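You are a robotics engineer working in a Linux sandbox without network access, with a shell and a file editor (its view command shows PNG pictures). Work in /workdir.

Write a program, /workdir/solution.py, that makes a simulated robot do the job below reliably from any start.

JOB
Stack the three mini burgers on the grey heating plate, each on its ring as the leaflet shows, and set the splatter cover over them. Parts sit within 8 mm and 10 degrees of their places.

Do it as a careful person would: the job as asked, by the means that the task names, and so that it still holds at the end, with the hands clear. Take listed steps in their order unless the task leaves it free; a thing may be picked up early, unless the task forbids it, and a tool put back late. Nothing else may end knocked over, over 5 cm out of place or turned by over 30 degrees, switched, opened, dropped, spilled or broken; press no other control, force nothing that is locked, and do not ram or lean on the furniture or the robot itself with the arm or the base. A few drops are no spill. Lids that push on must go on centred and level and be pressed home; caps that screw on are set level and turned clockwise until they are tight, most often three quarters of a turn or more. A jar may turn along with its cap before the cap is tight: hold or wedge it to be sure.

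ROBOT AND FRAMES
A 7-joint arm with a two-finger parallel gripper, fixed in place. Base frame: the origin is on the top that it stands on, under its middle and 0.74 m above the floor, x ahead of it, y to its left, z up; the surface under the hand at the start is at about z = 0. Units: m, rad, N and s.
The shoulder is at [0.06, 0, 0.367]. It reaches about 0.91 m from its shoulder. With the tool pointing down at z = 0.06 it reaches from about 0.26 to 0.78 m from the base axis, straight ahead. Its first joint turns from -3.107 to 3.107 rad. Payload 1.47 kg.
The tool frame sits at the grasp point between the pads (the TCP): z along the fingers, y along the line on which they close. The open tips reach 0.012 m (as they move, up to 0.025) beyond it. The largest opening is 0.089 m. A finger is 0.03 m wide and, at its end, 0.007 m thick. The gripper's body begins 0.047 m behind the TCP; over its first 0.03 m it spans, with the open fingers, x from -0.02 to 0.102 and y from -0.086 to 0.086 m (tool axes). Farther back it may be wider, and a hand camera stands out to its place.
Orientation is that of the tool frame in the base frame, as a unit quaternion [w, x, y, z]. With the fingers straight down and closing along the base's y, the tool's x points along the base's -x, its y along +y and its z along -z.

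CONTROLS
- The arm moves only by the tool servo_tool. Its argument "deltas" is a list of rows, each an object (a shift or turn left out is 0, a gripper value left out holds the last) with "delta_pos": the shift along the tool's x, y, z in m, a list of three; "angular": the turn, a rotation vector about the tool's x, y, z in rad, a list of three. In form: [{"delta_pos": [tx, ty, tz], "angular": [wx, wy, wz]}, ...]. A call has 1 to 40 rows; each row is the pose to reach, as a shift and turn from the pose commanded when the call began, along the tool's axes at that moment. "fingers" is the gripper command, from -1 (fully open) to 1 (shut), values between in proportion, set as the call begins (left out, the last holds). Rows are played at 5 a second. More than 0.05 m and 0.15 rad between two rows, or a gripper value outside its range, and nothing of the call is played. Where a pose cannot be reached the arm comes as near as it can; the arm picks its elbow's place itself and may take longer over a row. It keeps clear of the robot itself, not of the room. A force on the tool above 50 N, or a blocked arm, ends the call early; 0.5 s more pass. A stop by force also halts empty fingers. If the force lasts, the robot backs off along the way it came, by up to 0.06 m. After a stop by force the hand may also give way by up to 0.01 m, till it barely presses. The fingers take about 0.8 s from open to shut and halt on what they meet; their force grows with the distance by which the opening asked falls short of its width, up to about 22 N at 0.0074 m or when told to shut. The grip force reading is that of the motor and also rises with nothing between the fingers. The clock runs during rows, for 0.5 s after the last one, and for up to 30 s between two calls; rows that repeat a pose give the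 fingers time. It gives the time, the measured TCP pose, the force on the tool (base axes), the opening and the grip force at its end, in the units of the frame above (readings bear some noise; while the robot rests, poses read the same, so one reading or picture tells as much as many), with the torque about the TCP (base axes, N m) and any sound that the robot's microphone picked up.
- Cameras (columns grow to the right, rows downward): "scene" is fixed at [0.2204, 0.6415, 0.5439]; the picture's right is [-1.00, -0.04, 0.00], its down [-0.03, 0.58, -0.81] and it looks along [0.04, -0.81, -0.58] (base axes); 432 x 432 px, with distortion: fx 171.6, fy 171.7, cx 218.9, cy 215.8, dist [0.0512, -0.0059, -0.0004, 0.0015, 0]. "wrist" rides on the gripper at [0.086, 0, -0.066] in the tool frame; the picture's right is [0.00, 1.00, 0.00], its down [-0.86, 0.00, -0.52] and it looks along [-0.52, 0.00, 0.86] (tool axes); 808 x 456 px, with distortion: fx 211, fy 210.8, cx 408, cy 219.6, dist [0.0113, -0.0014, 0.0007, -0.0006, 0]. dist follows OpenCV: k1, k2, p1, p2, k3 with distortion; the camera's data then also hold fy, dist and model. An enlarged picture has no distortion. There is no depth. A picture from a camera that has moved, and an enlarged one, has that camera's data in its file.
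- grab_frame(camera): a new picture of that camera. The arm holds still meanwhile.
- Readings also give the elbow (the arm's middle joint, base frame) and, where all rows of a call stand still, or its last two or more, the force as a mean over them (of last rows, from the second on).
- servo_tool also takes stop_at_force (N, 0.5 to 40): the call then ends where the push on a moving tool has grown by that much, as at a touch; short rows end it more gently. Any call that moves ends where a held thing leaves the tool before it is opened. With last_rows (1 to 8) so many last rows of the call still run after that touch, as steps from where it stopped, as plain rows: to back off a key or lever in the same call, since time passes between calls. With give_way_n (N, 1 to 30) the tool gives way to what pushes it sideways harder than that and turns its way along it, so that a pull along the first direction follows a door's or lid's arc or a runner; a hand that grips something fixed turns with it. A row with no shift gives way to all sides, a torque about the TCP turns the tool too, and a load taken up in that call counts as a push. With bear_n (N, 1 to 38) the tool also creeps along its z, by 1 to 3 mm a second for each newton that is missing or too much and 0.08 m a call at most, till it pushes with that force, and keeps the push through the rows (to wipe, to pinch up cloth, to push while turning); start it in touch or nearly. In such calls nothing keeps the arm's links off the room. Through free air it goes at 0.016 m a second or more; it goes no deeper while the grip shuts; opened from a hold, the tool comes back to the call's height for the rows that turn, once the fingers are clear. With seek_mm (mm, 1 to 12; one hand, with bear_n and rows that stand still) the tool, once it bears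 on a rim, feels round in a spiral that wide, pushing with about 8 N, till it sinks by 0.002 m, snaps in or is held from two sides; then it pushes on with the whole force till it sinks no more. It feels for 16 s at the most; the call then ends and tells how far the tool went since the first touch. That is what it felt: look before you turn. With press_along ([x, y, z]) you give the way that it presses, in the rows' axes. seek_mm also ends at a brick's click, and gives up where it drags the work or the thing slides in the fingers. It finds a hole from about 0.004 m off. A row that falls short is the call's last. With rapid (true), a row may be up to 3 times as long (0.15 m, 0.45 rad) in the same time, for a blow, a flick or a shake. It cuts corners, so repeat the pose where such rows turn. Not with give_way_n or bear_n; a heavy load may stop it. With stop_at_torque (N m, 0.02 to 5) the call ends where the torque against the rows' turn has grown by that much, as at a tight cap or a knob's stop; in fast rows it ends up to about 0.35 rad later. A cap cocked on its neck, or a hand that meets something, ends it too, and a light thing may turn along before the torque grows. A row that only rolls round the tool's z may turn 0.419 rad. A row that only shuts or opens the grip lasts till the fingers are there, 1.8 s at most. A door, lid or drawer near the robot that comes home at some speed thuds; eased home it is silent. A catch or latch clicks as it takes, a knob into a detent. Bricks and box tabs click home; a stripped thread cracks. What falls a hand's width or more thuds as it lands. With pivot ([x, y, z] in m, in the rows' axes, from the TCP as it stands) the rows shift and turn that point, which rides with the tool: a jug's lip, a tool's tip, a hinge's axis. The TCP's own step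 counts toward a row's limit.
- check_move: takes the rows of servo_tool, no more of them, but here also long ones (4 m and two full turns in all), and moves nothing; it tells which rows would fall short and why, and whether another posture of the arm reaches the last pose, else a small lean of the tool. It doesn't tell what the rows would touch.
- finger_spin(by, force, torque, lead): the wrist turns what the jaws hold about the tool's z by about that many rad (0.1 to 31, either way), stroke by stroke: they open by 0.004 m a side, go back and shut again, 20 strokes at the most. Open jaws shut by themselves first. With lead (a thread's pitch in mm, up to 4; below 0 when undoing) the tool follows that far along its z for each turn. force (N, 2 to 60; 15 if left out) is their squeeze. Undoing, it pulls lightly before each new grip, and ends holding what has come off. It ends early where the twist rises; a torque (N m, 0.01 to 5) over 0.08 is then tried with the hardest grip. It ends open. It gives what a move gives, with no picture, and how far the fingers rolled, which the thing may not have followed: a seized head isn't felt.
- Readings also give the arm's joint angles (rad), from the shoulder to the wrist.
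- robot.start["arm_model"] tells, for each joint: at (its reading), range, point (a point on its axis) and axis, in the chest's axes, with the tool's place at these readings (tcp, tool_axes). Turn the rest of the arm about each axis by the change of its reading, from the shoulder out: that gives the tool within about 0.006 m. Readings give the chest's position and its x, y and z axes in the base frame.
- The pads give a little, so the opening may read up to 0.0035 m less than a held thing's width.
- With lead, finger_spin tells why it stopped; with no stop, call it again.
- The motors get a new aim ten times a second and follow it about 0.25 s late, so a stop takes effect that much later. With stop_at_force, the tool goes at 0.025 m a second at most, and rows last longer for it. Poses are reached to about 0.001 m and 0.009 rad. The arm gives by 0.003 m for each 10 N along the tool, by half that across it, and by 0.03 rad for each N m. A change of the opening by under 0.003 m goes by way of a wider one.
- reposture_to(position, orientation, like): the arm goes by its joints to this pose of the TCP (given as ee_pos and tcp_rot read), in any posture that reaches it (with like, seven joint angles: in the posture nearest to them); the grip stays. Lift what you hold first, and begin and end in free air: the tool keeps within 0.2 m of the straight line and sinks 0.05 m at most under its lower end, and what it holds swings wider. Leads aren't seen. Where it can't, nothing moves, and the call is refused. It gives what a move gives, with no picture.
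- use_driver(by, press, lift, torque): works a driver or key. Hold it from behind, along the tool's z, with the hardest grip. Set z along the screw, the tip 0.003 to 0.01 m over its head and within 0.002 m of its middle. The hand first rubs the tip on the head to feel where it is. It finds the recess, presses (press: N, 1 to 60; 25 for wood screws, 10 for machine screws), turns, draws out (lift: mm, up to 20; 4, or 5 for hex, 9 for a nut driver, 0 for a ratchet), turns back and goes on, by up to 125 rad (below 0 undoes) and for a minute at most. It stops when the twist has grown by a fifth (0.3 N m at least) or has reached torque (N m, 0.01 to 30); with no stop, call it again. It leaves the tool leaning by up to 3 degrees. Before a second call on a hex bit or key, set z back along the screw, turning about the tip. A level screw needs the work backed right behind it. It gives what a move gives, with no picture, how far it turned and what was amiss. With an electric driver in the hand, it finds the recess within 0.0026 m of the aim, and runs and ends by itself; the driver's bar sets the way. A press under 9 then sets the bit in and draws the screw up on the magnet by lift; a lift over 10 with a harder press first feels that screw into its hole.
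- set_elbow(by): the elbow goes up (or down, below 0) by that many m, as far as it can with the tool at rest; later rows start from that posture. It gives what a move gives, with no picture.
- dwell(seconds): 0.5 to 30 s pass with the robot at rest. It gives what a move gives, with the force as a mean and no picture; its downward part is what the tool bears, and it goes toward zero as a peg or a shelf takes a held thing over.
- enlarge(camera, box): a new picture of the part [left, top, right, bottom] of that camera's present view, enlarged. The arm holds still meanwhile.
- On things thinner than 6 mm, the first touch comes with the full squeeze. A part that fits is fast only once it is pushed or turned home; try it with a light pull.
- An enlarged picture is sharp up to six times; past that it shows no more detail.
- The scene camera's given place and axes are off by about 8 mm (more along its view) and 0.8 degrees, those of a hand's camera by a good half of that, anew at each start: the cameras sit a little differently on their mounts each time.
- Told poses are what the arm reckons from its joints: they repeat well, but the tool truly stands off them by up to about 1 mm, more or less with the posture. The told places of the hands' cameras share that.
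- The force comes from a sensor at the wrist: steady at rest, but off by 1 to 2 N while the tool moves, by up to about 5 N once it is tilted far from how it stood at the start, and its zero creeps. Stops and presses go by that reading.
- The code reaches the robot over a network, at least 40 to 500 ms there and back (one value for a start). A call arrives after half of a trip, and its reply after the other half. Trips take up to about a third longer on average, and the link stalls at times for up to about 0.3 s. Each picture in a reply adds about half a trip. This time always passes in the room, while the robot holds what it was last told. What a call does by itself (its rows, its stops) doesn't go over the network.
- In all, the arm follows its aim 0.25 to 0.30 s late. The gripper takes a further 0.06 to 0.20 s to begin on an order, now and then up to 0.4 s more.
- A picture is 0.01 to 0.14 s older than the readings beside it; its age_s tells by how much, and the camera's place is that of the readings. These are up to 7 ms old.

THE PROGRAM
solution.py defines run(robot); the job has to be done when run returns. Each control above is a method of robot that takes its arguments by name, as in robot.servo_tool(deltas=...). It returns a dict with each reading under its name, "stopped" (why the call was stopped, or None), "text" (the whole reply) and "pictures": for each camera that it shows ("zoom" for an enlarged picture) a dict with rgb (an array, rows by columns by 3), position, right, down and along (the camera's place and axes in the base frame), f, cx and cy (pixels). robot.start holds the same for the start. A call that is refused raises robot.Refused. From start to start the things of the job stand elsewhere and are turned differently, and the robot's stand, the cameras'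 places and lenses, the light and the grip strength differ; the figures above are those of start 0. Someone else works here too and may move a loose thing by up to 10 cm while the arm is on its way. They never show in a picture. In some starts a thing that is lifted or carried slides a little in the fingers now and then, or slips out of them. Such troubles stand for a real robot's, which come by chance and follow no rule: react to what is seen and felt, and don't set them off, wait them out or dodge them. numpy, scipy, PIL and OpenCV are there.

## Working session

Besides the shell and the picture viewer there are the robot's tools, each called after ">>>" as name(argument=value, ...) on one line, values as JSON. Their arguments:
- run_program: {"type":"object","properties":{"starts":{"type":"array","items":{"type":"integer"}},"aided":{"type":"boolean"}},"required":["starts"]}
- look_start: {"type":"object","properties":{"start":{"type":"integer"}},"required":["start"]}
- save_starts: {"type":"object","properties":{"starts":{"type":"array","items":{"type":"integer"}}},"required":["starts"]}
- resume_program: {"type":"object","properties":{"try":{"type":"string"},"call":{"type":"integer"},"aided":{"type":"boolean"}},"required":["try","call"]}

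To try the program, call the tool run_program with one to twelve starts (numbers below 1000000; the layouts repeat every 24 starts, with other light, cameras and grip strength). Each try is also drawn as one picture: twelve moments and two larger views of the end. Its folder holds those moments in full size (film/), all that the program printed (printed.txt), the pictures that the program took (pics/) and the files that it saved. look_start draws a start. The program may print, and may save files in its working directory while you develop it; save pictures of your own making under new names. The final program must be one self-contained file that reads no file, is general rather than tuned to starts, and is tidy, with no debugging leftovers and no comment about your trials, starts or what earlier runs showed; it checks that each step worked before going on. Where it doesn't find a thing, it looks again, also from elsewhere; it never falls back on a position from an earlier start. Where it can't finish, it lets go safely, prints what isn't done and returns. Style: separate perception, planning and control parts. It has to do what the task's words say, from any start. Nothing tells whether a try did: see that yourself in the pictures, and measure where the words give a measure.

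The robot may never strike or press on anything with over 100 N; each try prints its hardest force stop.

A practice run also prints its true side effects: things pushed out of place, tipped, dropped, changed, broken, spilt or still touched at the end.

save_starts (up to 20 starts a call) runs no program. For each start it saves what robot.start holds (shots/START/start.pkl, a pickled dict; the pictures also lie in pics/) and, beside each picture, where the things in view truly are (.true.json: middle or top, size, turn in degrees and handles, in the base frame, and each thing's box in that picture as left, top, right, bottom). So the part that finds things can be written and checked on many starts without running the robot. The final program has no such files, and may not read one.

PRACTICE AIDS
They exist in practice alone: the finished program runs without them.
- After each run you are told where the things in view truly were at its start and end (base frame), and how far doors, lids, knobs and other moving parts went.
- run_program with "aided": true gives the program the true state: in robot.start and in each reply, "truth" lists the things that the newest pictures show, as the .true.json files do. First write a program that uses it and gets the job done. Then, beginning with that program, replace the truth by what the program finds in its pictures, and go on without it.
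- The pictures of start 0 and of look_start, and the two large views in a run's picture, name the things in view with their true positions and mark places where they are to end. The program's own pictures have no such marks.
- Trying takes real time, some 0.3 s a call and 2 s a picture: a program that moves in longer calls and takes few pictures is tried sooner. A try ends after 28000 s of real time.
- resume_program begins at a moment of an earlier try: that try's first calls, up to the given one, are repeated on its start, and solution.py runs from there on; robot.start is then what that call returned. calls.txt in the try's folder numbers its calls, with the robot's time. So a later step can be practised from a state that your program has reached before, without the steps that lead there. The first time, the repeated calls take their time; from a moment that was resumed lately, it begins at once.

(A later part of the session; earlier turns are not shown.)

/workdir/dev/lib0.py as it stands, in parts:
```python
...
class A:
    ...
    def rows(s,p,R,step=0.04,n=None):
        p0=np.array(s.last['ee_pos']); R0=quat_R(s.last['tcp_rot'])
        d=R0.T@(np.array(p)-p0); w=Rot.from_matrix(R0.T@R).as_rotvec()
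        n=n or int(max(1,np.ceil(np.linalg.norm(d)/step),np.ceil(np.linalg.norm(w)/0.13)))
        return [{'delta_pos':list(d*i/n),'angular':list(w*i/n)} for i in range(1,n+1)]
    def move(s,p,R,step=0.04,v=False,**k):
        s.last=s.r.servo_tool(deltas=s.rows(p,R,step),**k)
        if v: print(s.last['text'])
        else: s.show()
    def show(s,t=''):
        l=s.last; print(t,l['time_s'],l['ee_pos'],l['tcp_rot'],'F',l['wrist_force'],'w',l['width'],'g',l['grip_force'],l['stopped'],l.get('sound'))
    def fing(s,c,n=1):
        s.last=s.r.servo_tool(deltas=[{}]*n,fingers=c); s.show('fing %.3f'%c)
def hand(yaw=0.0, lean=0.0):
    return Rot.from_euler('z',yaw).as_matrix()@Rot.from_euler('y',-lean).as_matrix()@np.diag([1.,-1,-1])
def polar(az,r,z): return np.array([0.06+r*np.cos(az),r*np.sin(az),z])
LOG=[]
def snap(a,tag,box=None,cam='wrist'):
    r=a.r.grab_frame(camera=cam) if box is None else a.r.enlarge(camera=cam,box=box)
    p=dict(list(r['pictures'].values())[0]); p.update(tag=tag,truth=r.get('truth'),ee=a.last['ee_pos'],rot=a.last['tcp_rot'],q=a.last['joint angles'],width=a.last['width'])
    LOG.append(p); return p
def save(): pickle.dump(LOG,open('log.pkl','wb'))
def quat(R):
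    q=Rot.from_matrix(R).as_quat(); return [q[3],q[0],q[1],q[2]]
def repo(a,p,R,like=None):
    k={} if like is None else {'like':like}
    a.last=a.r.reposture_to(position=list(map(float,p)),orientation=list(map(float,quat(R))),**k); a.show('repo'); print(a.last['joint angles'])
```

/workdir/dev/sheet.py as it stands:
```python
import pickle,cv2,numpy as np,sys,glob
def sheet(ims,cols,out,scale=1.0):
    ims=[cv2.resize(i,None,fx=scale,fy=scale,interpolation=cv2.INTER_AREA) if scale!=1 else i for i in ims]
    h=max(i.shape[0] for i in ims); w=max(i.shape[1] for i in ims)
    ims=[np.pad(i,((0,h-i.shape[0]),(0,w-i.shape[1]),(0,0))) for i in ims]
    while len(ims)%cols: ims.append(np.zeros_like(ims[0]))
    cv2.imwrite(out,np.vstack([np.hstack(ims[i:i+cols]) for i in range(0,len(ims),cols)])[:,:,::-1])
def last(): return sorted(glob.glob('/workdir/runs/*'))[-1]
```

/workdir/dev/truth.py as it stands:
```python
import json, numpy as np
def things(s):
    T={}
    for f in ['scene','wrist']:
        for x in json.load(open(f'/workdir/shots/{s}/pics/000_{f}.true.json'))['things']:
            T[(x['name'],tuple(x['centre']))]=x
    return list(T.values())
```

View /workdir/dev/a.png

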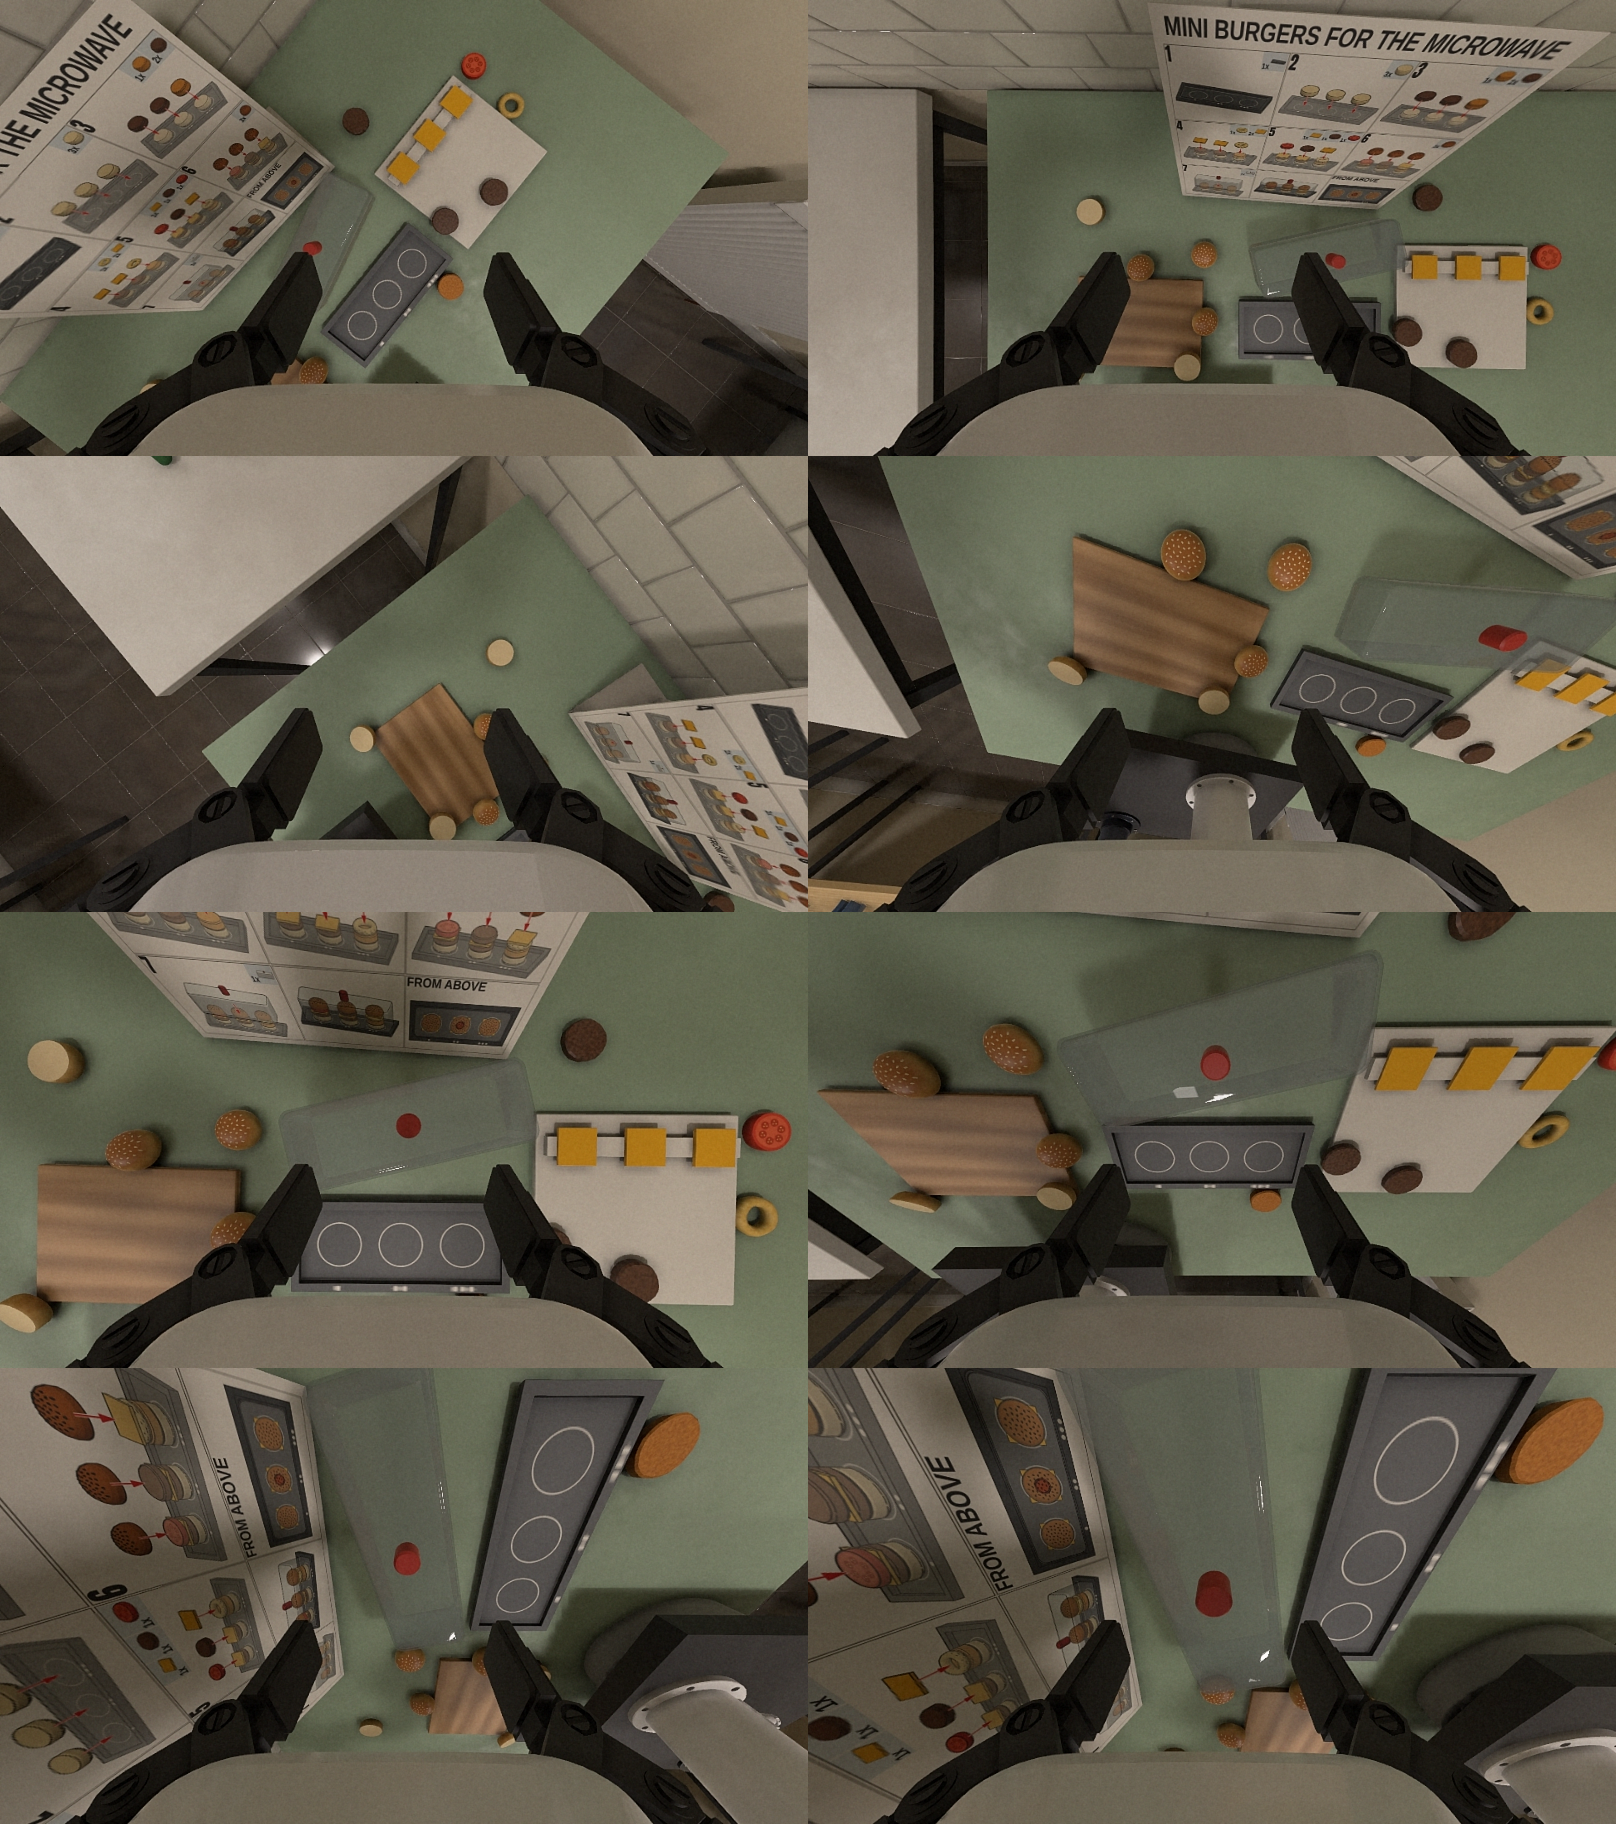

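```bash
cd /workdir; python3 -c "
import sys; sys.path.insert(0,'dev')
from sheet import *
L=pickle.load(open(last()+'/log.pkl','rb'))
sheet([L[i]['rgb'][:,104:704] for i in (5,7,9,22,24,26)],3,'dev/a.png',0.8)
sheet([L[i]['rgb'] for i in (11,13,17,20)],2,'dev/b.png')
for p in L:
  for t in p['truth']:
    if 'cover' in t['name']: print(p['tag'],t)
"
```

```text
survey {'name': 'splatter cover', 'centre': [0.439, -0.21, 0.051], 'size': [0.272, 0.094, 0.102], 'yaw': -76.0, 'tilt': 0, 'foot_top_z': [0.0, 0.102]}
top {'name': 'splatter cover', 'centre': [0.439, -0.21, 0.051], 'size': [0.272, 0.094, 0.102], 'yaw': -76.0, 'tilt': 0, 'foot_top_z': [0.0, 0.102]}
topz {'name': 'splatter cover', 'centre': [0.439, -0.21, 0.051], 'size': [0.272, 0.094, 0.102], 'yaw': -76.0, 'tilt': 0, 'foot_top_z': [0.0, 0.102]}
base {'name': 'splatter cover', 'centre': [0.439, -0.21, 0.051], 'size': [0.272, 0.094, 0.102], 'yaw': -76.0, 'tilt': 0, 'foot_top_z': [0.0, 0.102]}
basez {'name': 'splatter cover', 'centre': [0.439, -0.21, 0.051], 'size': [0.272, 0.094, 0.102], 'yaw': -76.0, 'tilt': 0, 'foot_top_z': [0.0, 0.102]}
top {'name': 'splatter cover', 'centre': [0.439, -0.21, 0.051], 'size': [0.272, 0.094, 0.102], 'yaw': -76.0, 'tilt': 0, 'foot_top_z': [0.0, 0.102]}
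topz {'name': 'splatter cover', 'centre': [0.439, -0.21, 0.051], 'size': [0.272, 0.094, 0.102], 'yaw': -76.0, 'tilt': 0, 'foot_top_z': [0.0, 0.102]}
cover {'name': 'splatter cover', 'centre': [0.439, -0.21, 0.051], 'size': [0.272, 0.094, 0.102], 'yaw': -76.0, 'tilt': 0, 'foot_top_z': [0.0, 0.102]}
coverz {'name': 'splatter cover', 'centre': [0.439, -0.21, 0.051], 'size': [0.272, 0.094, 0.102], 'yaw': -76.0, 'tilt': 0, 'foot_top_z': [0.0, 0.102]}
cover {'name': 'splatter cover', 'centre': [0.439, -0.21, 0.051], 'size': [0.272, 0.094, 0.102], 'yaw': -76.0, 'tilt': 0, 'foot_top_z': [0.0, 0.102]}
coverz {'name': 'splatter cover', 'centre': [0.439, -0.21, 0.051], 'size': [0.272, 0.094, 0.102], 'yaw': -76.0, 'tilt': 0, 'foot_top_z': [0.0, 0.102]}
plate {'name': 'splatter cover', 'centre': [0.439, -0.21, 0.051], 'size': [0.272, 0.094, 0.102], 'yaw': -76.0, 'tilt': 0, 'foot_top_z': [0.0, 0.102]}
plate {'name': 'splatter cover', 'centre': [0.439, -0.21, 0.051], 'size': [0.272, 0.094, 0.102], 'yaw': -76.0, 'tilt': 0, 'foot_top_z': [0.0, 0.102]}
platez {'name': 'splatter cover', 'centre': [0.439, -0.21, 0.051], 'size': [0.272, 0.094, 0.102], 'yaw': -76.0, 'tilt': 0, 'foot_top_z': [0.0, 0.102]}
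chicken {'name': 'splatter cover', 'centre': [0.439, -0.21, 0.051], 'size': [0.272, 0.094, 0.102], 'yaw': -76.0, 'tilt': 0, 'foot_top_z': [0.0, 0.102]}
chickenz {'name': 'splatter cover', 'centre': [0.439, -0.21, 0.051], 'size': [0.272, 0.094, 0.102], 'yaw': -76.0, 'tilt': 0, 'foot_top_z': [0.0, 0.102]}
patty {'name': 'splatter cover', 'centre': [0.439, -0.21, 0.051], 'size': [0.272, 0.094, 0.102], 'yaw': -76.0, 'tilt': 0, 'foot_top_z': [0.0, 0.102]}
pattyz {'name': 'splatter cover', 'centre': [0.439, -0.21, 0.051], 'size': [0.272, 0.094, 0.102], 'yaw': -76.0, 'tilt': 0, 'foot_top_z': [0.0, 0.102]}
cheese {'name': 'splatter cover', 'centre': [0.439, -0.21, 0.051], 'size': [0.272, 0.094, 0.102], 'yaw': -76.0, 'tilt': 0, 'foot_top_z': [0.0, 0.102]}
cheesez {'name': 'splatter cover', 'centre': [0.439, -0.21, 0.051], 'size': [0.272, 0.094, 0.102], 'yaw': -76.0, 'tilt': 0, 'foot_top_z': [0.0, 0.102]}
onion {'name': 'splatter cover', 'centre': [0.439, -0.21, 0.051], 'size': [0.272, 0.094, 0.102], 'yaw': -76.0, 'tilt': 0, 'foot_top_z': [0.0, 0.102]}
onionz {'name': 'splatter cover', 'centre': [0.439, -0.21, 0.051], 'size': [0.272, 0.094, 0.102], 'yaw': -76.0, 'tilt': 0, 'foot_top_z': [0.0, 0.102]}
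tomato {'name': 'splatter cover', 'centre': [0.439, -0.21, 0.051], 'size': [0.272, 0.094, 0.102], 'yaw': -76.0, 'tilt': 0, 'foot_top_z': [0.0, 0.102]}
tomatoz {'name': 'splatter cover', 'centre': [0.439, -0.21, 0.051], 'size': [0.272, 0.094, 0.102], 'yaw': -76.0, 'tilt': 0, 'foot_top_z': [0.0, 0.102]}
```

View /workdir/dev/a.png

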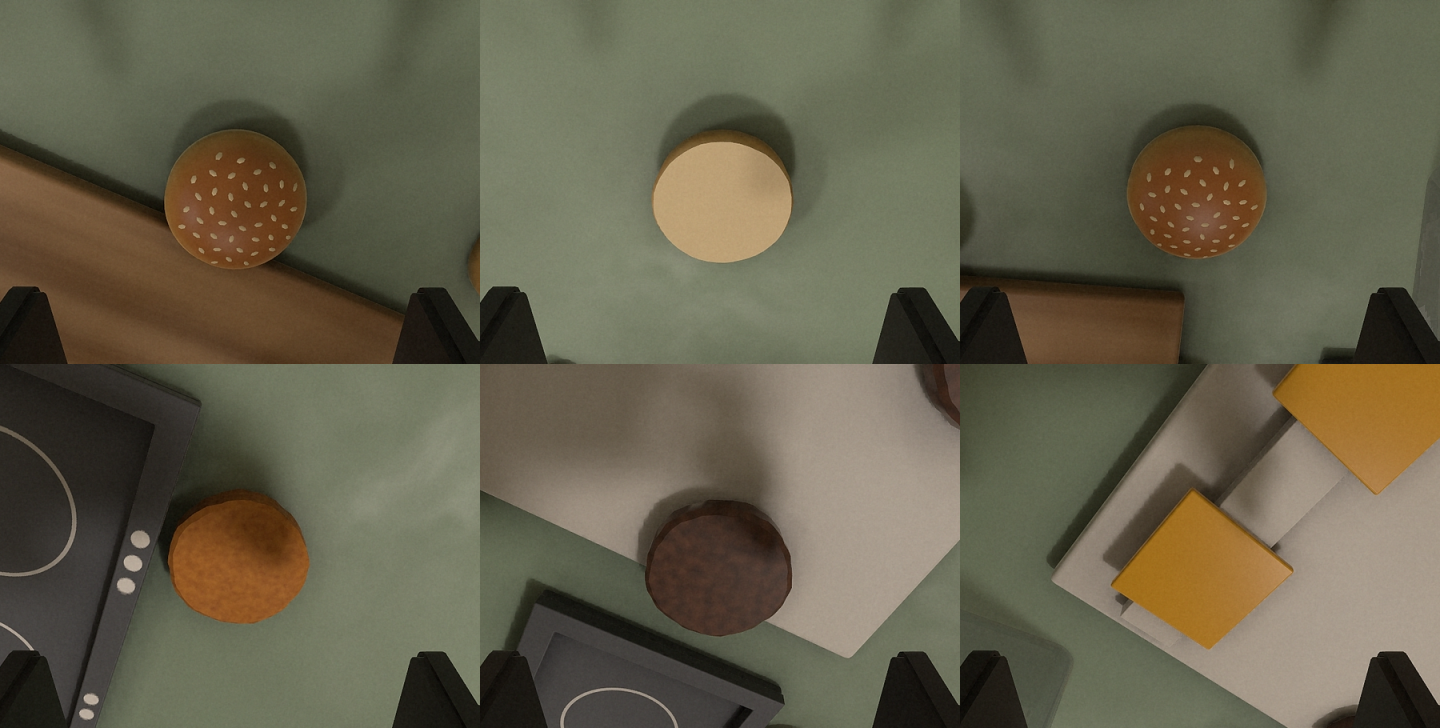

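View /workdir/dev/b.png

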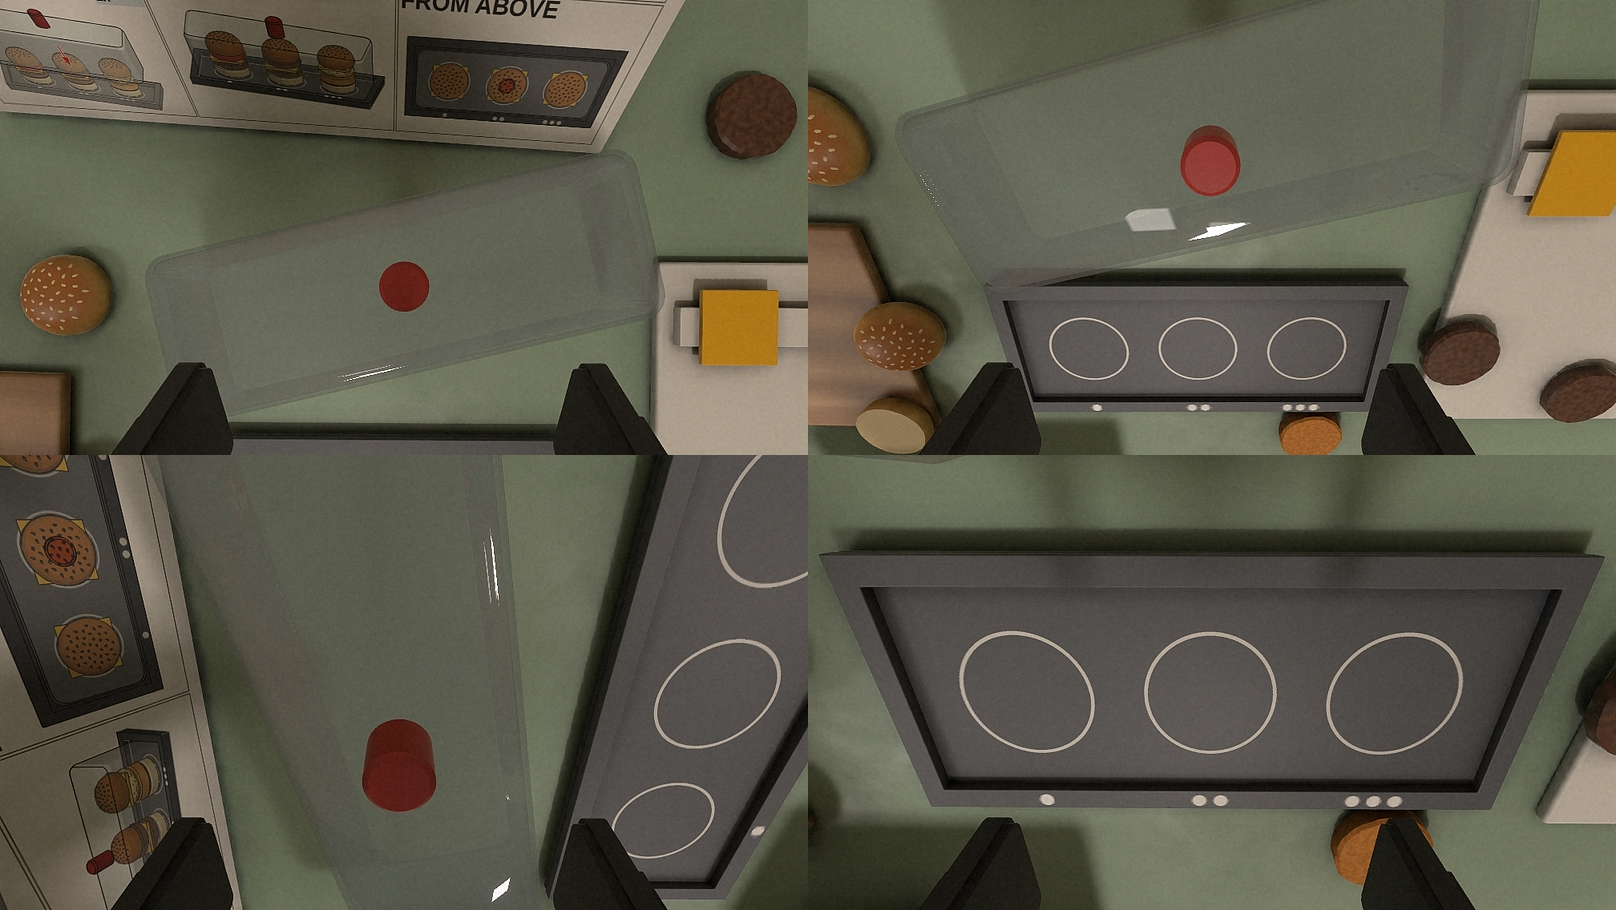

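```bash
cd /workdir
cat > dev/kin.py <<'E'
import numpy as np
from scipy.spatial.transform import Rotation as Rot
def axis_rot(a,t):
    K=np.array([[0,-a[2],a[1]],[a[2],0,-a[0]],[-a[1],a[0],0]])
    return np.eye(3)+np.sin(t)*K+(1-np.cos(t))*K@K
class Kin:
    def __init__(s,start):
        m=start['arm_model']; s.q0=np.array(m['at']); s.lim=np.array(m['range'])
        s.pt=np.array(m['point'])+start['chest position']; s.ax=np.array(m['axis']); s.ax/=np.linalg.norm(s.ax,axis=1)[:,None]
        s.tcp=np.array(m['tcp'])+start['chest position']; s.R=Rot.from_matrix(np.array(m['tool_axes']).T).as_matrix()
    def fk(s,q):
        R=np.eye(3); t=np.zeros(3); P=[];A=[]
        for i in range(7):
            P.append(R@s.pt[i]+t); A.append(R@s.ax[i])
            Q=axis_rot(s.ax[i],q[i]-s.q0[i]); t=t+R@(s.pt[i]-Q@s.pt[i]); R=R@Q
        return R@s.tcp+t,R@s.R,np.array(P),np.array(A)
    def ik(s,p,R,q,pref=None,it=60):
        q=np.array(q,float)
        for k in range(it):
            p1,R1,P,A=s.fk(q)
            e=np.r_[p-p1,0.3*Rot.from_matrix(R@R1.T).as_rotvec()]
            J=np.vstack([np.cross(A,p1-P).T,0.3*A.T])
            Ji=J.T@np.linalg.inv(J@J.T+1e-4*np.eye(6))
            dq=Ji@e
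            if k<it-10: dq+=(np.eye(7)-Ji@J)@(np.array([0,0,-0.5*q[2],0,0,0,0]))
            dq*=min(1,0.4/(np.abs(dq).max()+1e-9))
            q=np.clip(q+dq,s.lim[:,0],s.lim[:,1])
        return q,np.linalg.norm(e)
E
cat dev/lib0.py dev/kin.py > solution.py; cat >> solution.py <<'E'
def run(robot):
    a=A(robot); K=Kin(robot.start)
    np.set_printoptions(precision=3,suppress=True)
    print(K.fk(np.zeros(7)))
    def go(az,r,z,lean,rel=0):
        p,R=polar(az,r,z),hand(az+rel,lean)
        q,e=K.ik(p,R,[az,0.3,0,2.0,0,0.8,-rel]); print('ik',q,e)
        repo(a,p,R,like=list(map(float,q)))
    go(-0.9,0.35,0.25,0)
    for az,r,z,lean,rel in [(-0.9,0.35,0.12,0,0),(-0.9,0.5,0.12,0,0),(-0.9,0.65,0.1,0,0),(-0.9,0.65,0.1,0,-1),(-0.9,0.5,0.15,0,0),(-0.9,0.3,0.15,0,0),(-0.5,0.3,0.15,0,0),(0,0.3,0.15,0,0),(0.5,0.3,0.15,0,0),(0.5,0.5,0.15,0,0),(0.5,0.5,0.15,0.5,0),(0.5,0.3,0.2,0.0,0),(0.0,0.3,0.2,0.0,0)]:
        a.last=robot.servo_tool(deltas=a.rows(polar(az,r,z),hand(az+rel,lean))); print(az,r,z,lean,rel,a.last['joint angles'],a.last['elbow'],a.last['stopped'])
    a.last=robot.set_elbow(by=0.3); print(a.last['text'])
    go(0,0.25,0.2,0)
    for p in ([0.163,-0.018,0.035],[0.16,0.065,0.025],[0.2,-0.037,0.033],[0.201,0.058,0.035],[0.225,0.029,0.03],[0.115,-0.166,0.025]):
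      az=np.arctan2(p[1],p[0]-0.06) if p[0]<0.15 else 0
      for rel in (0,3.0,1.57):
        o=''
        for lean in (0,0.2,0.4,0.6,0.8,1.0):
            R=Rot.from_euler('z',az).as_matrix()@Rot.from_euler('y',lean).as_matrix()@hand(rel,0)
            r=robot.check_move(deltas=a.rows(p,R,n=1)); t=str(r.get('would fall short',r['text']))
            o+=' | '+('POST' if 'another posture' in t else 'no' if 'no clear' in t else t[:30])
        print(p,rel,o)
E
```

```text
(no output)
```

>>> run_program(starts=[0], aided=true)

```text
start 0: the program ran to its end; ended at 35 s after 124 calls; force stops 0; side effects: none; picture: runs/007_start0/film.png
truly, at the start (base frame, m): heating plate middle [0.273, -0.2, 0.007], turned -90.0 degrees; mini bun base middle [0.201, 0.058, 0.018], turned -53.0 degrees; mini patty middle [0.234, -0.513, 0.016], turned -97.0 degrees; cheddar square middle [0.414, -0.608, 0.02], turned -90.0 degrees; tomato slice middle [0.435, -0.699, 0.005], turned -73.0 degrees; mini bun top middle [0.406, 0.161, 0.017], turned 80.0 degrees; mini bun base middle [0.524, 0.268, 0.008], turned 62.0 degrees; mini patty middle [0.558, -0.449, 0.006], turned 68.0 degrees; cheddar square middle [0.414, -0.52, 0.02], turned -90.0 degrees; mini patty middle [0.276, -0.401, 0.016], turned -161.0 degrees; mini bun top middle [0.433, 0.026, 0.012], turned 93.0 degrees; mini bun base middle [0.185, 0.306, 0.015], turned 153.0 degrees; chicken fillet middle [0.178, -0.3, 0.008], turned -145.0 degrees; onion ring middle [0.32, -0.683, 0.006], turned -179.0 degrees; cheddar square middle [0.414, -0.432, 0.02], turned -90.0 degrees; mini bun top middle [0.292, 0.02, 0.02], turned 167.0 degrees
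truly, at the end (base frame, m): heating plate middle [0.273, -0.2, 0.007], turned -90.0 degrees; mini bun base middle [0.201, 0.058, 0.018], turned -53.0 degrees; mini patty middle [0.234, -0.513, 0.016], turned -97.0 degrees; mini bun top middle [0.406, 0.161, 0.017], turned 80.0 degrees; mini bun base middle [0.524, 0.268, 0.008], turned 62.0 degrees; mini patty middle [0.558, -0.449, 0.006], turned 68.0 degrees; mini patty middle [0.276, -0.401, 0.016], turned -161.0 degrees; mini bun top middle [0.433, 0.026, 0.012], turned 93.0 degrees; mini bun base middle [0.185, 0.306, 0.015], turned 153.0 degrees; chicken fillet middle [0.178, -0.3, 0.008], turned -145.0 degrees; cheddar square middle [0.414, -0.432, 0.02], turned -90.0 degrees; mini bun top middle [0.292, 0.02, 0.02], turned 167.0 degrees; splatter cover middle [0.439, -0.21, 0.051], turned -76.0 degrees; bun board middle [0.286, 0.165, 0.005], turned -92.0 degrees; leaflet middle [0.643, -0.142, 0.133], turned -94.0 degrees
: [-0.0, -0.0, 0.3671]
chest axes: [[1.0, 0.0, 0.0], [0.0, 1.0, 0.0], [0.0, 0.0, 1.0]]
ik [-0.    -0.59  -0.     2.965  0.     0.766 -0.   ] 1.923677433601285e-16
repo 28.5 [0.3102, -0.0, 0.1998] [0.001, 1.0, 0.002, -0.001] F [0.1, -0.2, 0.0] w 0.0888 g 0.0 None None
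[-0.002, -0.588, 0.003, 2.964, 0.0, 0.768, -0.002]
[0.163, -0.018, 0.035] 0  | no | no | every row is in reach | every row is in reach | every row is in reach | every row is in reach
[0.163, -0.018, 0.035] 3.0  | no | no | no | no | every row is in reach | every row is in reach
[0.163, -0.018, 0.035] 1.57  | no | no | no | no | no | no
[0.16, 0.065, 0.025] 0  | no | every row is in reach | every row is in reach | every row is in reach | every row is in reach | every row is in reach
[0.16, 0.065, 0.025] 3.0  | no | no | every row is in reach | every row is in reach | every row is in reach | every row is in reach
[0.16, 0.065, 0.025] 1.57  | no | no | no | no | no | no
[0.2, -0.037, 0.033] 0  | every row is in reach | every row is in reach | every row is in reach | every row is in reach | every row is in reach | every row is in reach
[0.2, -0.037, 0.033] 3.0  | no | no | no | every row is in reach | every row is in reach | every row is in reach
[0.2, -0.037, 0.033] 1.57  | no | no | every row is in reach | every row is in reach | every row is in reach | every row is in reach
[0.201, 0.058, 0.035] 0  | every row is in reach | every row is in reach | every row is in reach | every row is in reach | every row is in reach | every row is in reach
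[0.201, 0.058, 0.035] 3.0  | no | every row is in reach | every row is in reach | every row is in reach | every row is in reach | every row is in reach
[0.201, 0.058, 0.035] 1.57  | no | no | every row is in reach | every row is in reach | every row is in reach | every row is in reach
[0.225, 0.029, 0.03] 0  | every row is in reach | every row is in reach | every row is in reach | every row is in reach | every row is in reach | every row is in reach
[0.225, 0.029, 0.03] 3.0  | no | every row is in reach | every row is in reach | every row is in reach | every row is in reach | every row is in reach
[0.225, 0.029, 0.03] 1.57  | every row is in reach | every row is in reach | every row is in reach | every row is in reach | every row is in reach | every row is in reach
[0.115, -0.166, 0.025] 0  | POST | POST | POST | POST | POST | POST
[0.115, -0.166, 0.025] 3.0  | no | POST | POST | POST | POST | POST
[0.115, -0.166, 0.025] 1.57  | no | no | no | no | no | POST
```

```bash
cd /workdir; cat $(ls -d runs/*|tail -1)/printed.txt | head -45
```

```text
(array([-0.041, -0.   ,  1.25 ]), array([[-1.,  0.,  0.],
       [-0., -1., -0.],
       [ 0., -0.,  1.]]), array([[ 0.06 ,  0.   ,  0.367],
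       [ 0.06 ,  0.   ,  0.367],
       [ 0.06 ,  0.   ,  0.66 ],
       [ 0.113, -0.   ,  0.66 ],
       [ 0.035, -0.   ,  1.003],
       [ 0.035, -0.   ,  1.003],
       [-0.041, -0.   ,  1.1  ]]), array([[ 0.,  0.,  1.],
       [-0.,  1.,  0.],
       [ 0., -0.,  1.],
       [-0.,  1.,  0.],
       [ 0., -0.,  1.],
       [-0.,  1.,  0.],
       [ 0., -0.,  1.]]))
ik [-0.9   -0.297 -0.     2.582  0.     0.856 -0.   ] 1.438384020356875e-16
repo 3.5 [0.2779, -0.2741, 0.25] [-0.002, 0.9, -0.435, 0.0] F [0.1, 0.1, 0.1] w 0.0888 g 0.0 None None
[-0.867, -0.295, -0.033, 2.58, -0.009, 0.859, 0.007]
-0.9 0.35 0.12 0 0 [-0.848, 0.075, -0.052, 2.683, 0.0, 0.389, 0.002] [0.1071, -0.0581, 0.655] None
-0.9 0.5 0.12 0 0 [-0.899, 0.433, 0.0, 2.128, 0.003, 0.578, 0.0] [0.1662, -0.1329, 0.6111] None
-0.9 0.65 0.1 0 0 [-0.89, 0.897, -0.01, 1.374, 0.007, 0.869, -0.01] [0.2242, -0.2039, 0.5092] None
-0.9 0.65 0.1 0 -1 [-0.745, 0.913, -0.215, 1.368, 0.216, 0.883, 0.887] [0.2461, -0.1872, 0.506] None
-0.9 0.5 0.15 0 0 [-0.836, 0.365, -0.063, 2.129, 0.037, 0.641, -0.024] [0.1599, -0.1161, 0.6219] None
-0.9 0.3 0.15 0 0 [-0.815, -0.19, -0.089, 2.845, -0.033, 0.487, 0.03] [0.054, 0.0001, 0.665] None
-0.5 0.3 0.15 0 0 [-0.572, -0.182, 0.082, 2.84, 0.019, 0.487, -0.009] [0.0608, 0.0042, 0.665] None
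0 0.3 0.15 0 0 [-0.311, -0.202, 0.342, 2.845, 0.145, 0.494, -0.101] [0.055, 0.02, 0.6639] None
0.5 0.3 0.15 0 0 [0.016, -0.216, 0.532, 2.85, 0.239, 0.483, -0.169] [0.0409, 0.026, 0.6629] None
0.5 0.5 0.15 0 0 [0.037, 0.415, 0.475, 2.11, -0.295, 0.682, 0.202] [0.2199, 0.0299, 0.616] None
0.5 0.5 0.15 0.5 0 [0.62, 0.318, -0.271, 2.47, -0.785, -0.194, 0.698] [0.1818, 0.0702, 0.6299] None
0.5 0.3 0.2 0.0 0 [-0.099, -0.447, 0.648, 2.8, 0.396, 0.74, -0.304] [-0.0248, 0.0401, 0.649] None
0.0 0.3 0.2 0.0 0 [-0.421, -0.401, 0.464, 2.798, 0.253, 0.728, -0.175] [0.005, 0.0501, 0.6549] None
time_s: 27.1
ee_pos: [0.3594, 0.0011, 0.2007]
tcp_rot: [0.004, 1.0, -0.004, -0.003]
wrist_force: [0.0, 0.0, 0.1]
torque: [0.01, 0.0, 0.01]
width: 0.0888
grip_force: 0.0
joint angles: [-0.421, -0.401, 0.463, 2.798, 0.253, 0.728, -0.175]
elbow: [0.005, 0.0501, 0.6549]
out of reach, approached as far as the arm can: row 1
chest position: [-0.0, -0.0, 0.3671]
chest axes: [[1.0, 0.0, 0.0], [0.0, 1.0, 0.0], [0.0, 0.0, 1.0]]
ik [-0.    -0.59  -0.     2.965  0.     0.766 -0.   ] 1.923677433601285e-16
repo 28.5 [0.3102, -0.0, 0.1998] [0.001, 1.0, 0.002, -0.001] F [0.1, -0.2, 0.0] w 0.0888 g 0.0 None None
```

```bash
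cd /workdir
cat > dev/col.py <<'E'
import sys; sys.path.insert(0,'dev')
from truth import *
import pickle, cv2
def proj(p,P):
    d=np.atleast_2d(P)-p['position']; x=d@p['right']/(d@p['along']); y=d@p['down']/(d@p['along'])
    k=p.get('dist',[0]*5); r2=x*x+y*y; g=1+k[0]*r2+k[1]*r2*r2
    xd=x*g+2*k[2]*x*y+k[3]*(r2+2*x*x); yd=y*g+k[2]*(r2+2*y*y)+2*k[3]*x*y
    return np.c_[p['f']*xd+p['cx'],p.get('fy',p['f'])*yd+p['cy']]
if __name__=='__main__':
  S={}
  for s in range(24):
    d=pickle.load(open(f'shots/{s}/start.pkl','rb')); p=d['pictures']['wrist']
    im=cv2.GaussianBlur(p['rgb'].astype(np.float32),(0,0),1.0); L=np.log(im+4)
    u=L[...,0]-L[...,1]; v=L[...,1]-L[...,2]
    g=(u<0)&(v>0.08)&(im[...,1]>40)
    ref=np.median(L[g],axis=0)
    from scipy.spatial.transform import Rotation as Rot
    q=d['tcp_rot']; R=Rot.from_quat(q[1:]+q[:1]).as_matrix()
    print(s,np.exp(ref).round(),(ref[0]-ref[1]).round(2),(ref[1]-ref[2]).round(2),(R.T@(p['position']-d['ee_pos'])).round(3),(R.T@p['along']).round(2),(R.T@p['right']).round(2),p['cx'],p['cy'])
    for t in things(s):
        c=np.array(t['centre']); c[2]=t['foot_top_z'][1] if t['tilt']==0 else c[2]+t['size'][2]/2
        r=0.02 if 'onion' in t['name'] else 0.01
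        if 'plate' in t['name']: c[2]=0.006; r=0.04
        P=c+np.c_[r*np.cos(np.arange(16)*.39),r*np.sin(np.arange(16)*.39),np.zeros(16)]
        uv=proj(p,P).round().astype(int)
        if uv.min()<2 or uv[:,0].max()>805 or uv[:,1].max()>250: continue
        x=np.median(L[uv[:,1],uv[:,0]],axis=0)-ref
        S.setdefault(t['name'],[]).append([x[0]-x[1],x[1]-x[2],x[1]])
  for k,v in S.items():
    v=np.array(v); print(k,len(v),np.percentile(v,[2,50,98],axis=0).T.round(2).tolist())
E
python3 dev/col.py
```

```text
0 [106. 111.  89.] -0.05 0.22 [ 0.086 -0.    -0.067] [-0.52  0.    0.86] [ 0.  1. -0.] 408.0 219.6
1 [122. 126.  98.] -0.03 0.26 [ 0.087 -0.    -0.067] [-0.52  0.    0.86] [-0.  1. -0.] 408.0 219.6
2 [102. 106.  80.] -0.04 0.28 [ 0.087  0.    -0.067] [-0.52  0.    0.86] [-0.  1. -0.] 408.0 219.6
3 [ 95. 100.  75.] -0.05 0.28 [ 0.086 -0.    -0.067] [-0.52  0.    0.86] [0. 1. 0.] 408.0 219.6
4 [105. 112.  90.] -0.07 0.22 [ 0.086  0.    -0.067] [-0.52 -0.    0.86] [-0.  1.  0.] 408.0 219.6
5 [138. 145. 114.] -0.05 0.24 [ 0.086  0.    -0.067] [-0.52 -0.    0.86] [0. 1. 0.] 408.0 219.6
6 [ 98. 100.  75.] -0.03 0.29 [ 0.086 -0.    -0.067] [-0.52  0.    0.86] [ 0.  1. -0.] 408.0 219.6
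7 [128. 138. 107.] -0.07 0.26 [ 0.087  0.    -0.067] [-0.52  0.    0.86] [0. 1. 0.] 408.0 219.6
8 [108. 115.  88.] -0.06 0.27 [ 0.087  0.    -0.067] [-0.52  0.    0.86] [ 0.  1. -0.] 408.0 219.6
9 [133. 144. 113.] -0.08 0.24 [ 0.086  0.    -0.067] [-0.52  0.    0.86] [ 0.  1. -0.] 408.0 219.6
10 [107. 118.  95.] -0.1 0.21 [ 0.087  0.    -0.067] [-0.52 -0.    0.86] [-0.  1. -0.] 408.0 219.6
11 [122. 128. 100.] -0.04 0.24 [ 0.086  0.    -0.067] [-0.52  0.    0.86] [ 0.  1. -0.] 408.0 219.6
12 [112. 113.  86.] -0.01 0.27 [ 0.086 -0.    -0.067] [-0.52  0.    0.86] [-0.  1. -0.] 408.0 219.6
13 [114. 120.  92.] -0.06 0.26 [ 0.086  0.    -0.067] [-0.52 -0.    0.85] [0. 1. 0.] 408.0 219.6
14 [114. 122.  96.] -0.07 0.24 [ 0.086  0.    -0.067] [-0.52 -0.    0.86] [-0.  1.  0.] 408.0 219.6
15 [115. 124.  98.] -0.07 0.24 [ 0.086  0.    -0.067] [-0.52  0.    0.86] [-0.  1. -0.] 408.0 219.6
16 [94. 96. 73.] -0.02 0.27 [ 0.086 -0.    -0.067] [-0.52 -0.    0.86] [-0.  1. -0.] 408.0 219.6
17 [136. 137. 103.] -0.0 0.29 [ 0.086  0.    -0.067] [-0.52  0.    0.86] [-0.  1. -0.] 408.0 219.6
18 [86. 91. 70.] -0.05 0.26 [ 0.087  0.    -0.067] [-0.52  0.    0.86] [ 0.  1. -0.] 408.0 219.6
19 [110. 119.  98.] -0.08 0.2 [ 0.087  0.    -0.067] [-0.52  0.    0.86] [ 0.  1. -0.] 408.0 219.6
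20 [137. 150. 118.] -0.09 0.24 [ 0.086 -0.    -0.067] [-0.52  0.    0.86] [ 0.  1. -0.] 408.0 219.6
21 [121. 121.  92.] -0.0 0.28 [ 0.086  0.    -0.067] [-0.52 -0.    0.86] [0. 1. 0.] 408.0 219.6
22 [120. 126.  96.] -0.05 0.27 [ 0.086 -0.    -0.067] [-0.52  0.    0.86] [ 0.  1. -0.] 408.0 219.6
23 [147. 155. 121.] -0.05 0.25 [ 0.087 -0.    -0.067] [-0.52 -0.    0.86] [-0.  1.  0.] 408.0 219.6
heating plate 15 [[0.09, 0.1, 0.15], [-0.2, -0.17, -0.15], [-0.69, -0.51, -0.31]]
mini bun base 29 [[0.18, 0.2, 0.25], [0.06, 0.08, 0.16], [-0.21, 0.25, 0.44]]
mini patty 41 [[0.29, 0.44, 0.48], [-0.07, 0.13, 0.17], [-1.07, -0.8, -0.52]]
cheddar square 42 [[0.4, 0.41, 0.43], [1.16, 1.29, 1.42], [-0.17, 0.08, 0.18]]
tomato slice 15 [[0.81, 0.99, 1.13], [0.2, 0.33, 0.51], [-0.78, -0.66, -0.49]]
mini bun top 34 [[0.02, 0.47, 0.52], [-0.04, 0.32, 0.39], [-0.43, -0.2, 0.03]]
chicken fillet 11 [[0.53, 0.55, 0.57], [0.54, 0.6, 0.73], [-0.5, -0.29, -0.11]]
onion ring 10 [[0.02, 0.28, 0.31], [-0.02, 0.38, 0.44], [-0.19, 0.02, 0.25]]
```

```bash
cd /workdir; cat >> dev/lib0.py <<'E'
TIPW=[0,.0215,.0355,.0488,.0581,.0622,.0707,.0799,.0888]; TIPZ=[.0245,.025,.0242,.0228,.0212,.0203,.0181,.0154,.0122]
tip=lambda w: float(np.interp(w,TIPW,TIPZ))
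cmd=lambda w: float(np.clip(1-w/0.0445,-1,1))
def goto(a,K,p,yaw,lean=0,R=None):
    p=np.array(p,float); az=np.arctan2(p[1],p[0]-0.06); R=hand(yaw,lean) if R is None else R
    rel=(np.arctan2(R[1,0],R[0,0])-az+np.pi)%(2*np.pi)-np.pi
    q,e=K.ik(p,R,[az,0.3,0,2.0,0,0.8,-rel]); assert e<1e-3,(p,e)
    a.last=a.r.reposture_to(position=list(map(float,p)),orientation=list(map(float,quat(R))),like=list(map(float,q)))
E
cat dev/lib0.py dev/kin.py > solution.py; cat >> solution.py <<'E'
def run(robot):
    a=A(robot); K=Kin(robot.start)
    t0=time.time()
    for az in (-1.4,-0.7,0,0.7,1.4):
        goto(a,K,polar(az,0.45,0.39),az,0.45); snap(a,'survey')
    print('wall',time.time()-t0)
    def pick(p,zb,yaw,d,ws):
        goto(a,K,p+[0.15],yaw); a.move(p+[0.09],hand(yaw),fingers=cmd(d+0.014)); snap(a,'hover')
        z=zb+tip(d)
        a.move(p+[z+0.02],hand(yaw)); a.move(p+[z],hand(yaw),step=0.005); snap(a,'around')
        for w in ws: print('ask',w,end=' '); a.fing(cmd(w))
        a.move(p+[z+0.04],hand(yaw),step=0.01); a.last=robot.dwell(seconds=1); a.show('held'); snap(a,'held')
        print([(t['name'],t['centre'],t['tilt'],t['yaw']) for t in LOG[-1]['truth'] if np.hypot(t['centre'][0]-p[0],t['centre'][1]-p[1])<0.03])
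        a.move(p+[z+0.005],hand(yaw),step=0.01);a.move(p+[z+0.001],hand(yaw),step=0.002); a.fing(cmd(d+0.014)); a.move(p+[0.15],hand(yaw))
    pick([0.524,0.268],0.002,0.5,0.056,[0.0545])
    pick([0.433,0.026],0.002,0.8,0.056,[0.0545])
    goto(a,K,[0.3,0,0.2],0)
    pick([0.178,-0.3],0.002,-1.57,0.055,[0.053])
    pick([0.234,-0.513],0.012,-1.2,0.056,[0.054])
    pick([0.414,-0.52],0.0165,-1.57,0.050,[0.0485])
    pick([0.234,-0.513],0.012,-1.2,0.056,[0.057,0.056,0.055,0.054,0.053,0.052,0.050,0.048])
    pick([0.414,-0.432],0.0165,-1.57,0.050,[0.046])
    goto(a,K,[0.3,0,0.25],0); snap(a,'ped')
    goto(a,K,[0.45,0,0.12],0,-0.4); snap(a,'ped')
    goto(a,K,[0.2,-0.4,0.15],-1.2,-0.3); snap(a,'ped')
    goto(a,K,[0.4,-0.5,0.2],-2.6,-0.3); snap(a,'leaf')
    T={}
    for p in LOG:
        for t in p['truth']: T[t['name']]=t
    for k,t in T.items():
        if 'board' in k or 'leaf' in k or 'mini' not in k and t['size'][0]>0.06: print(t)
    save()
E
```

```text
(no output)
```

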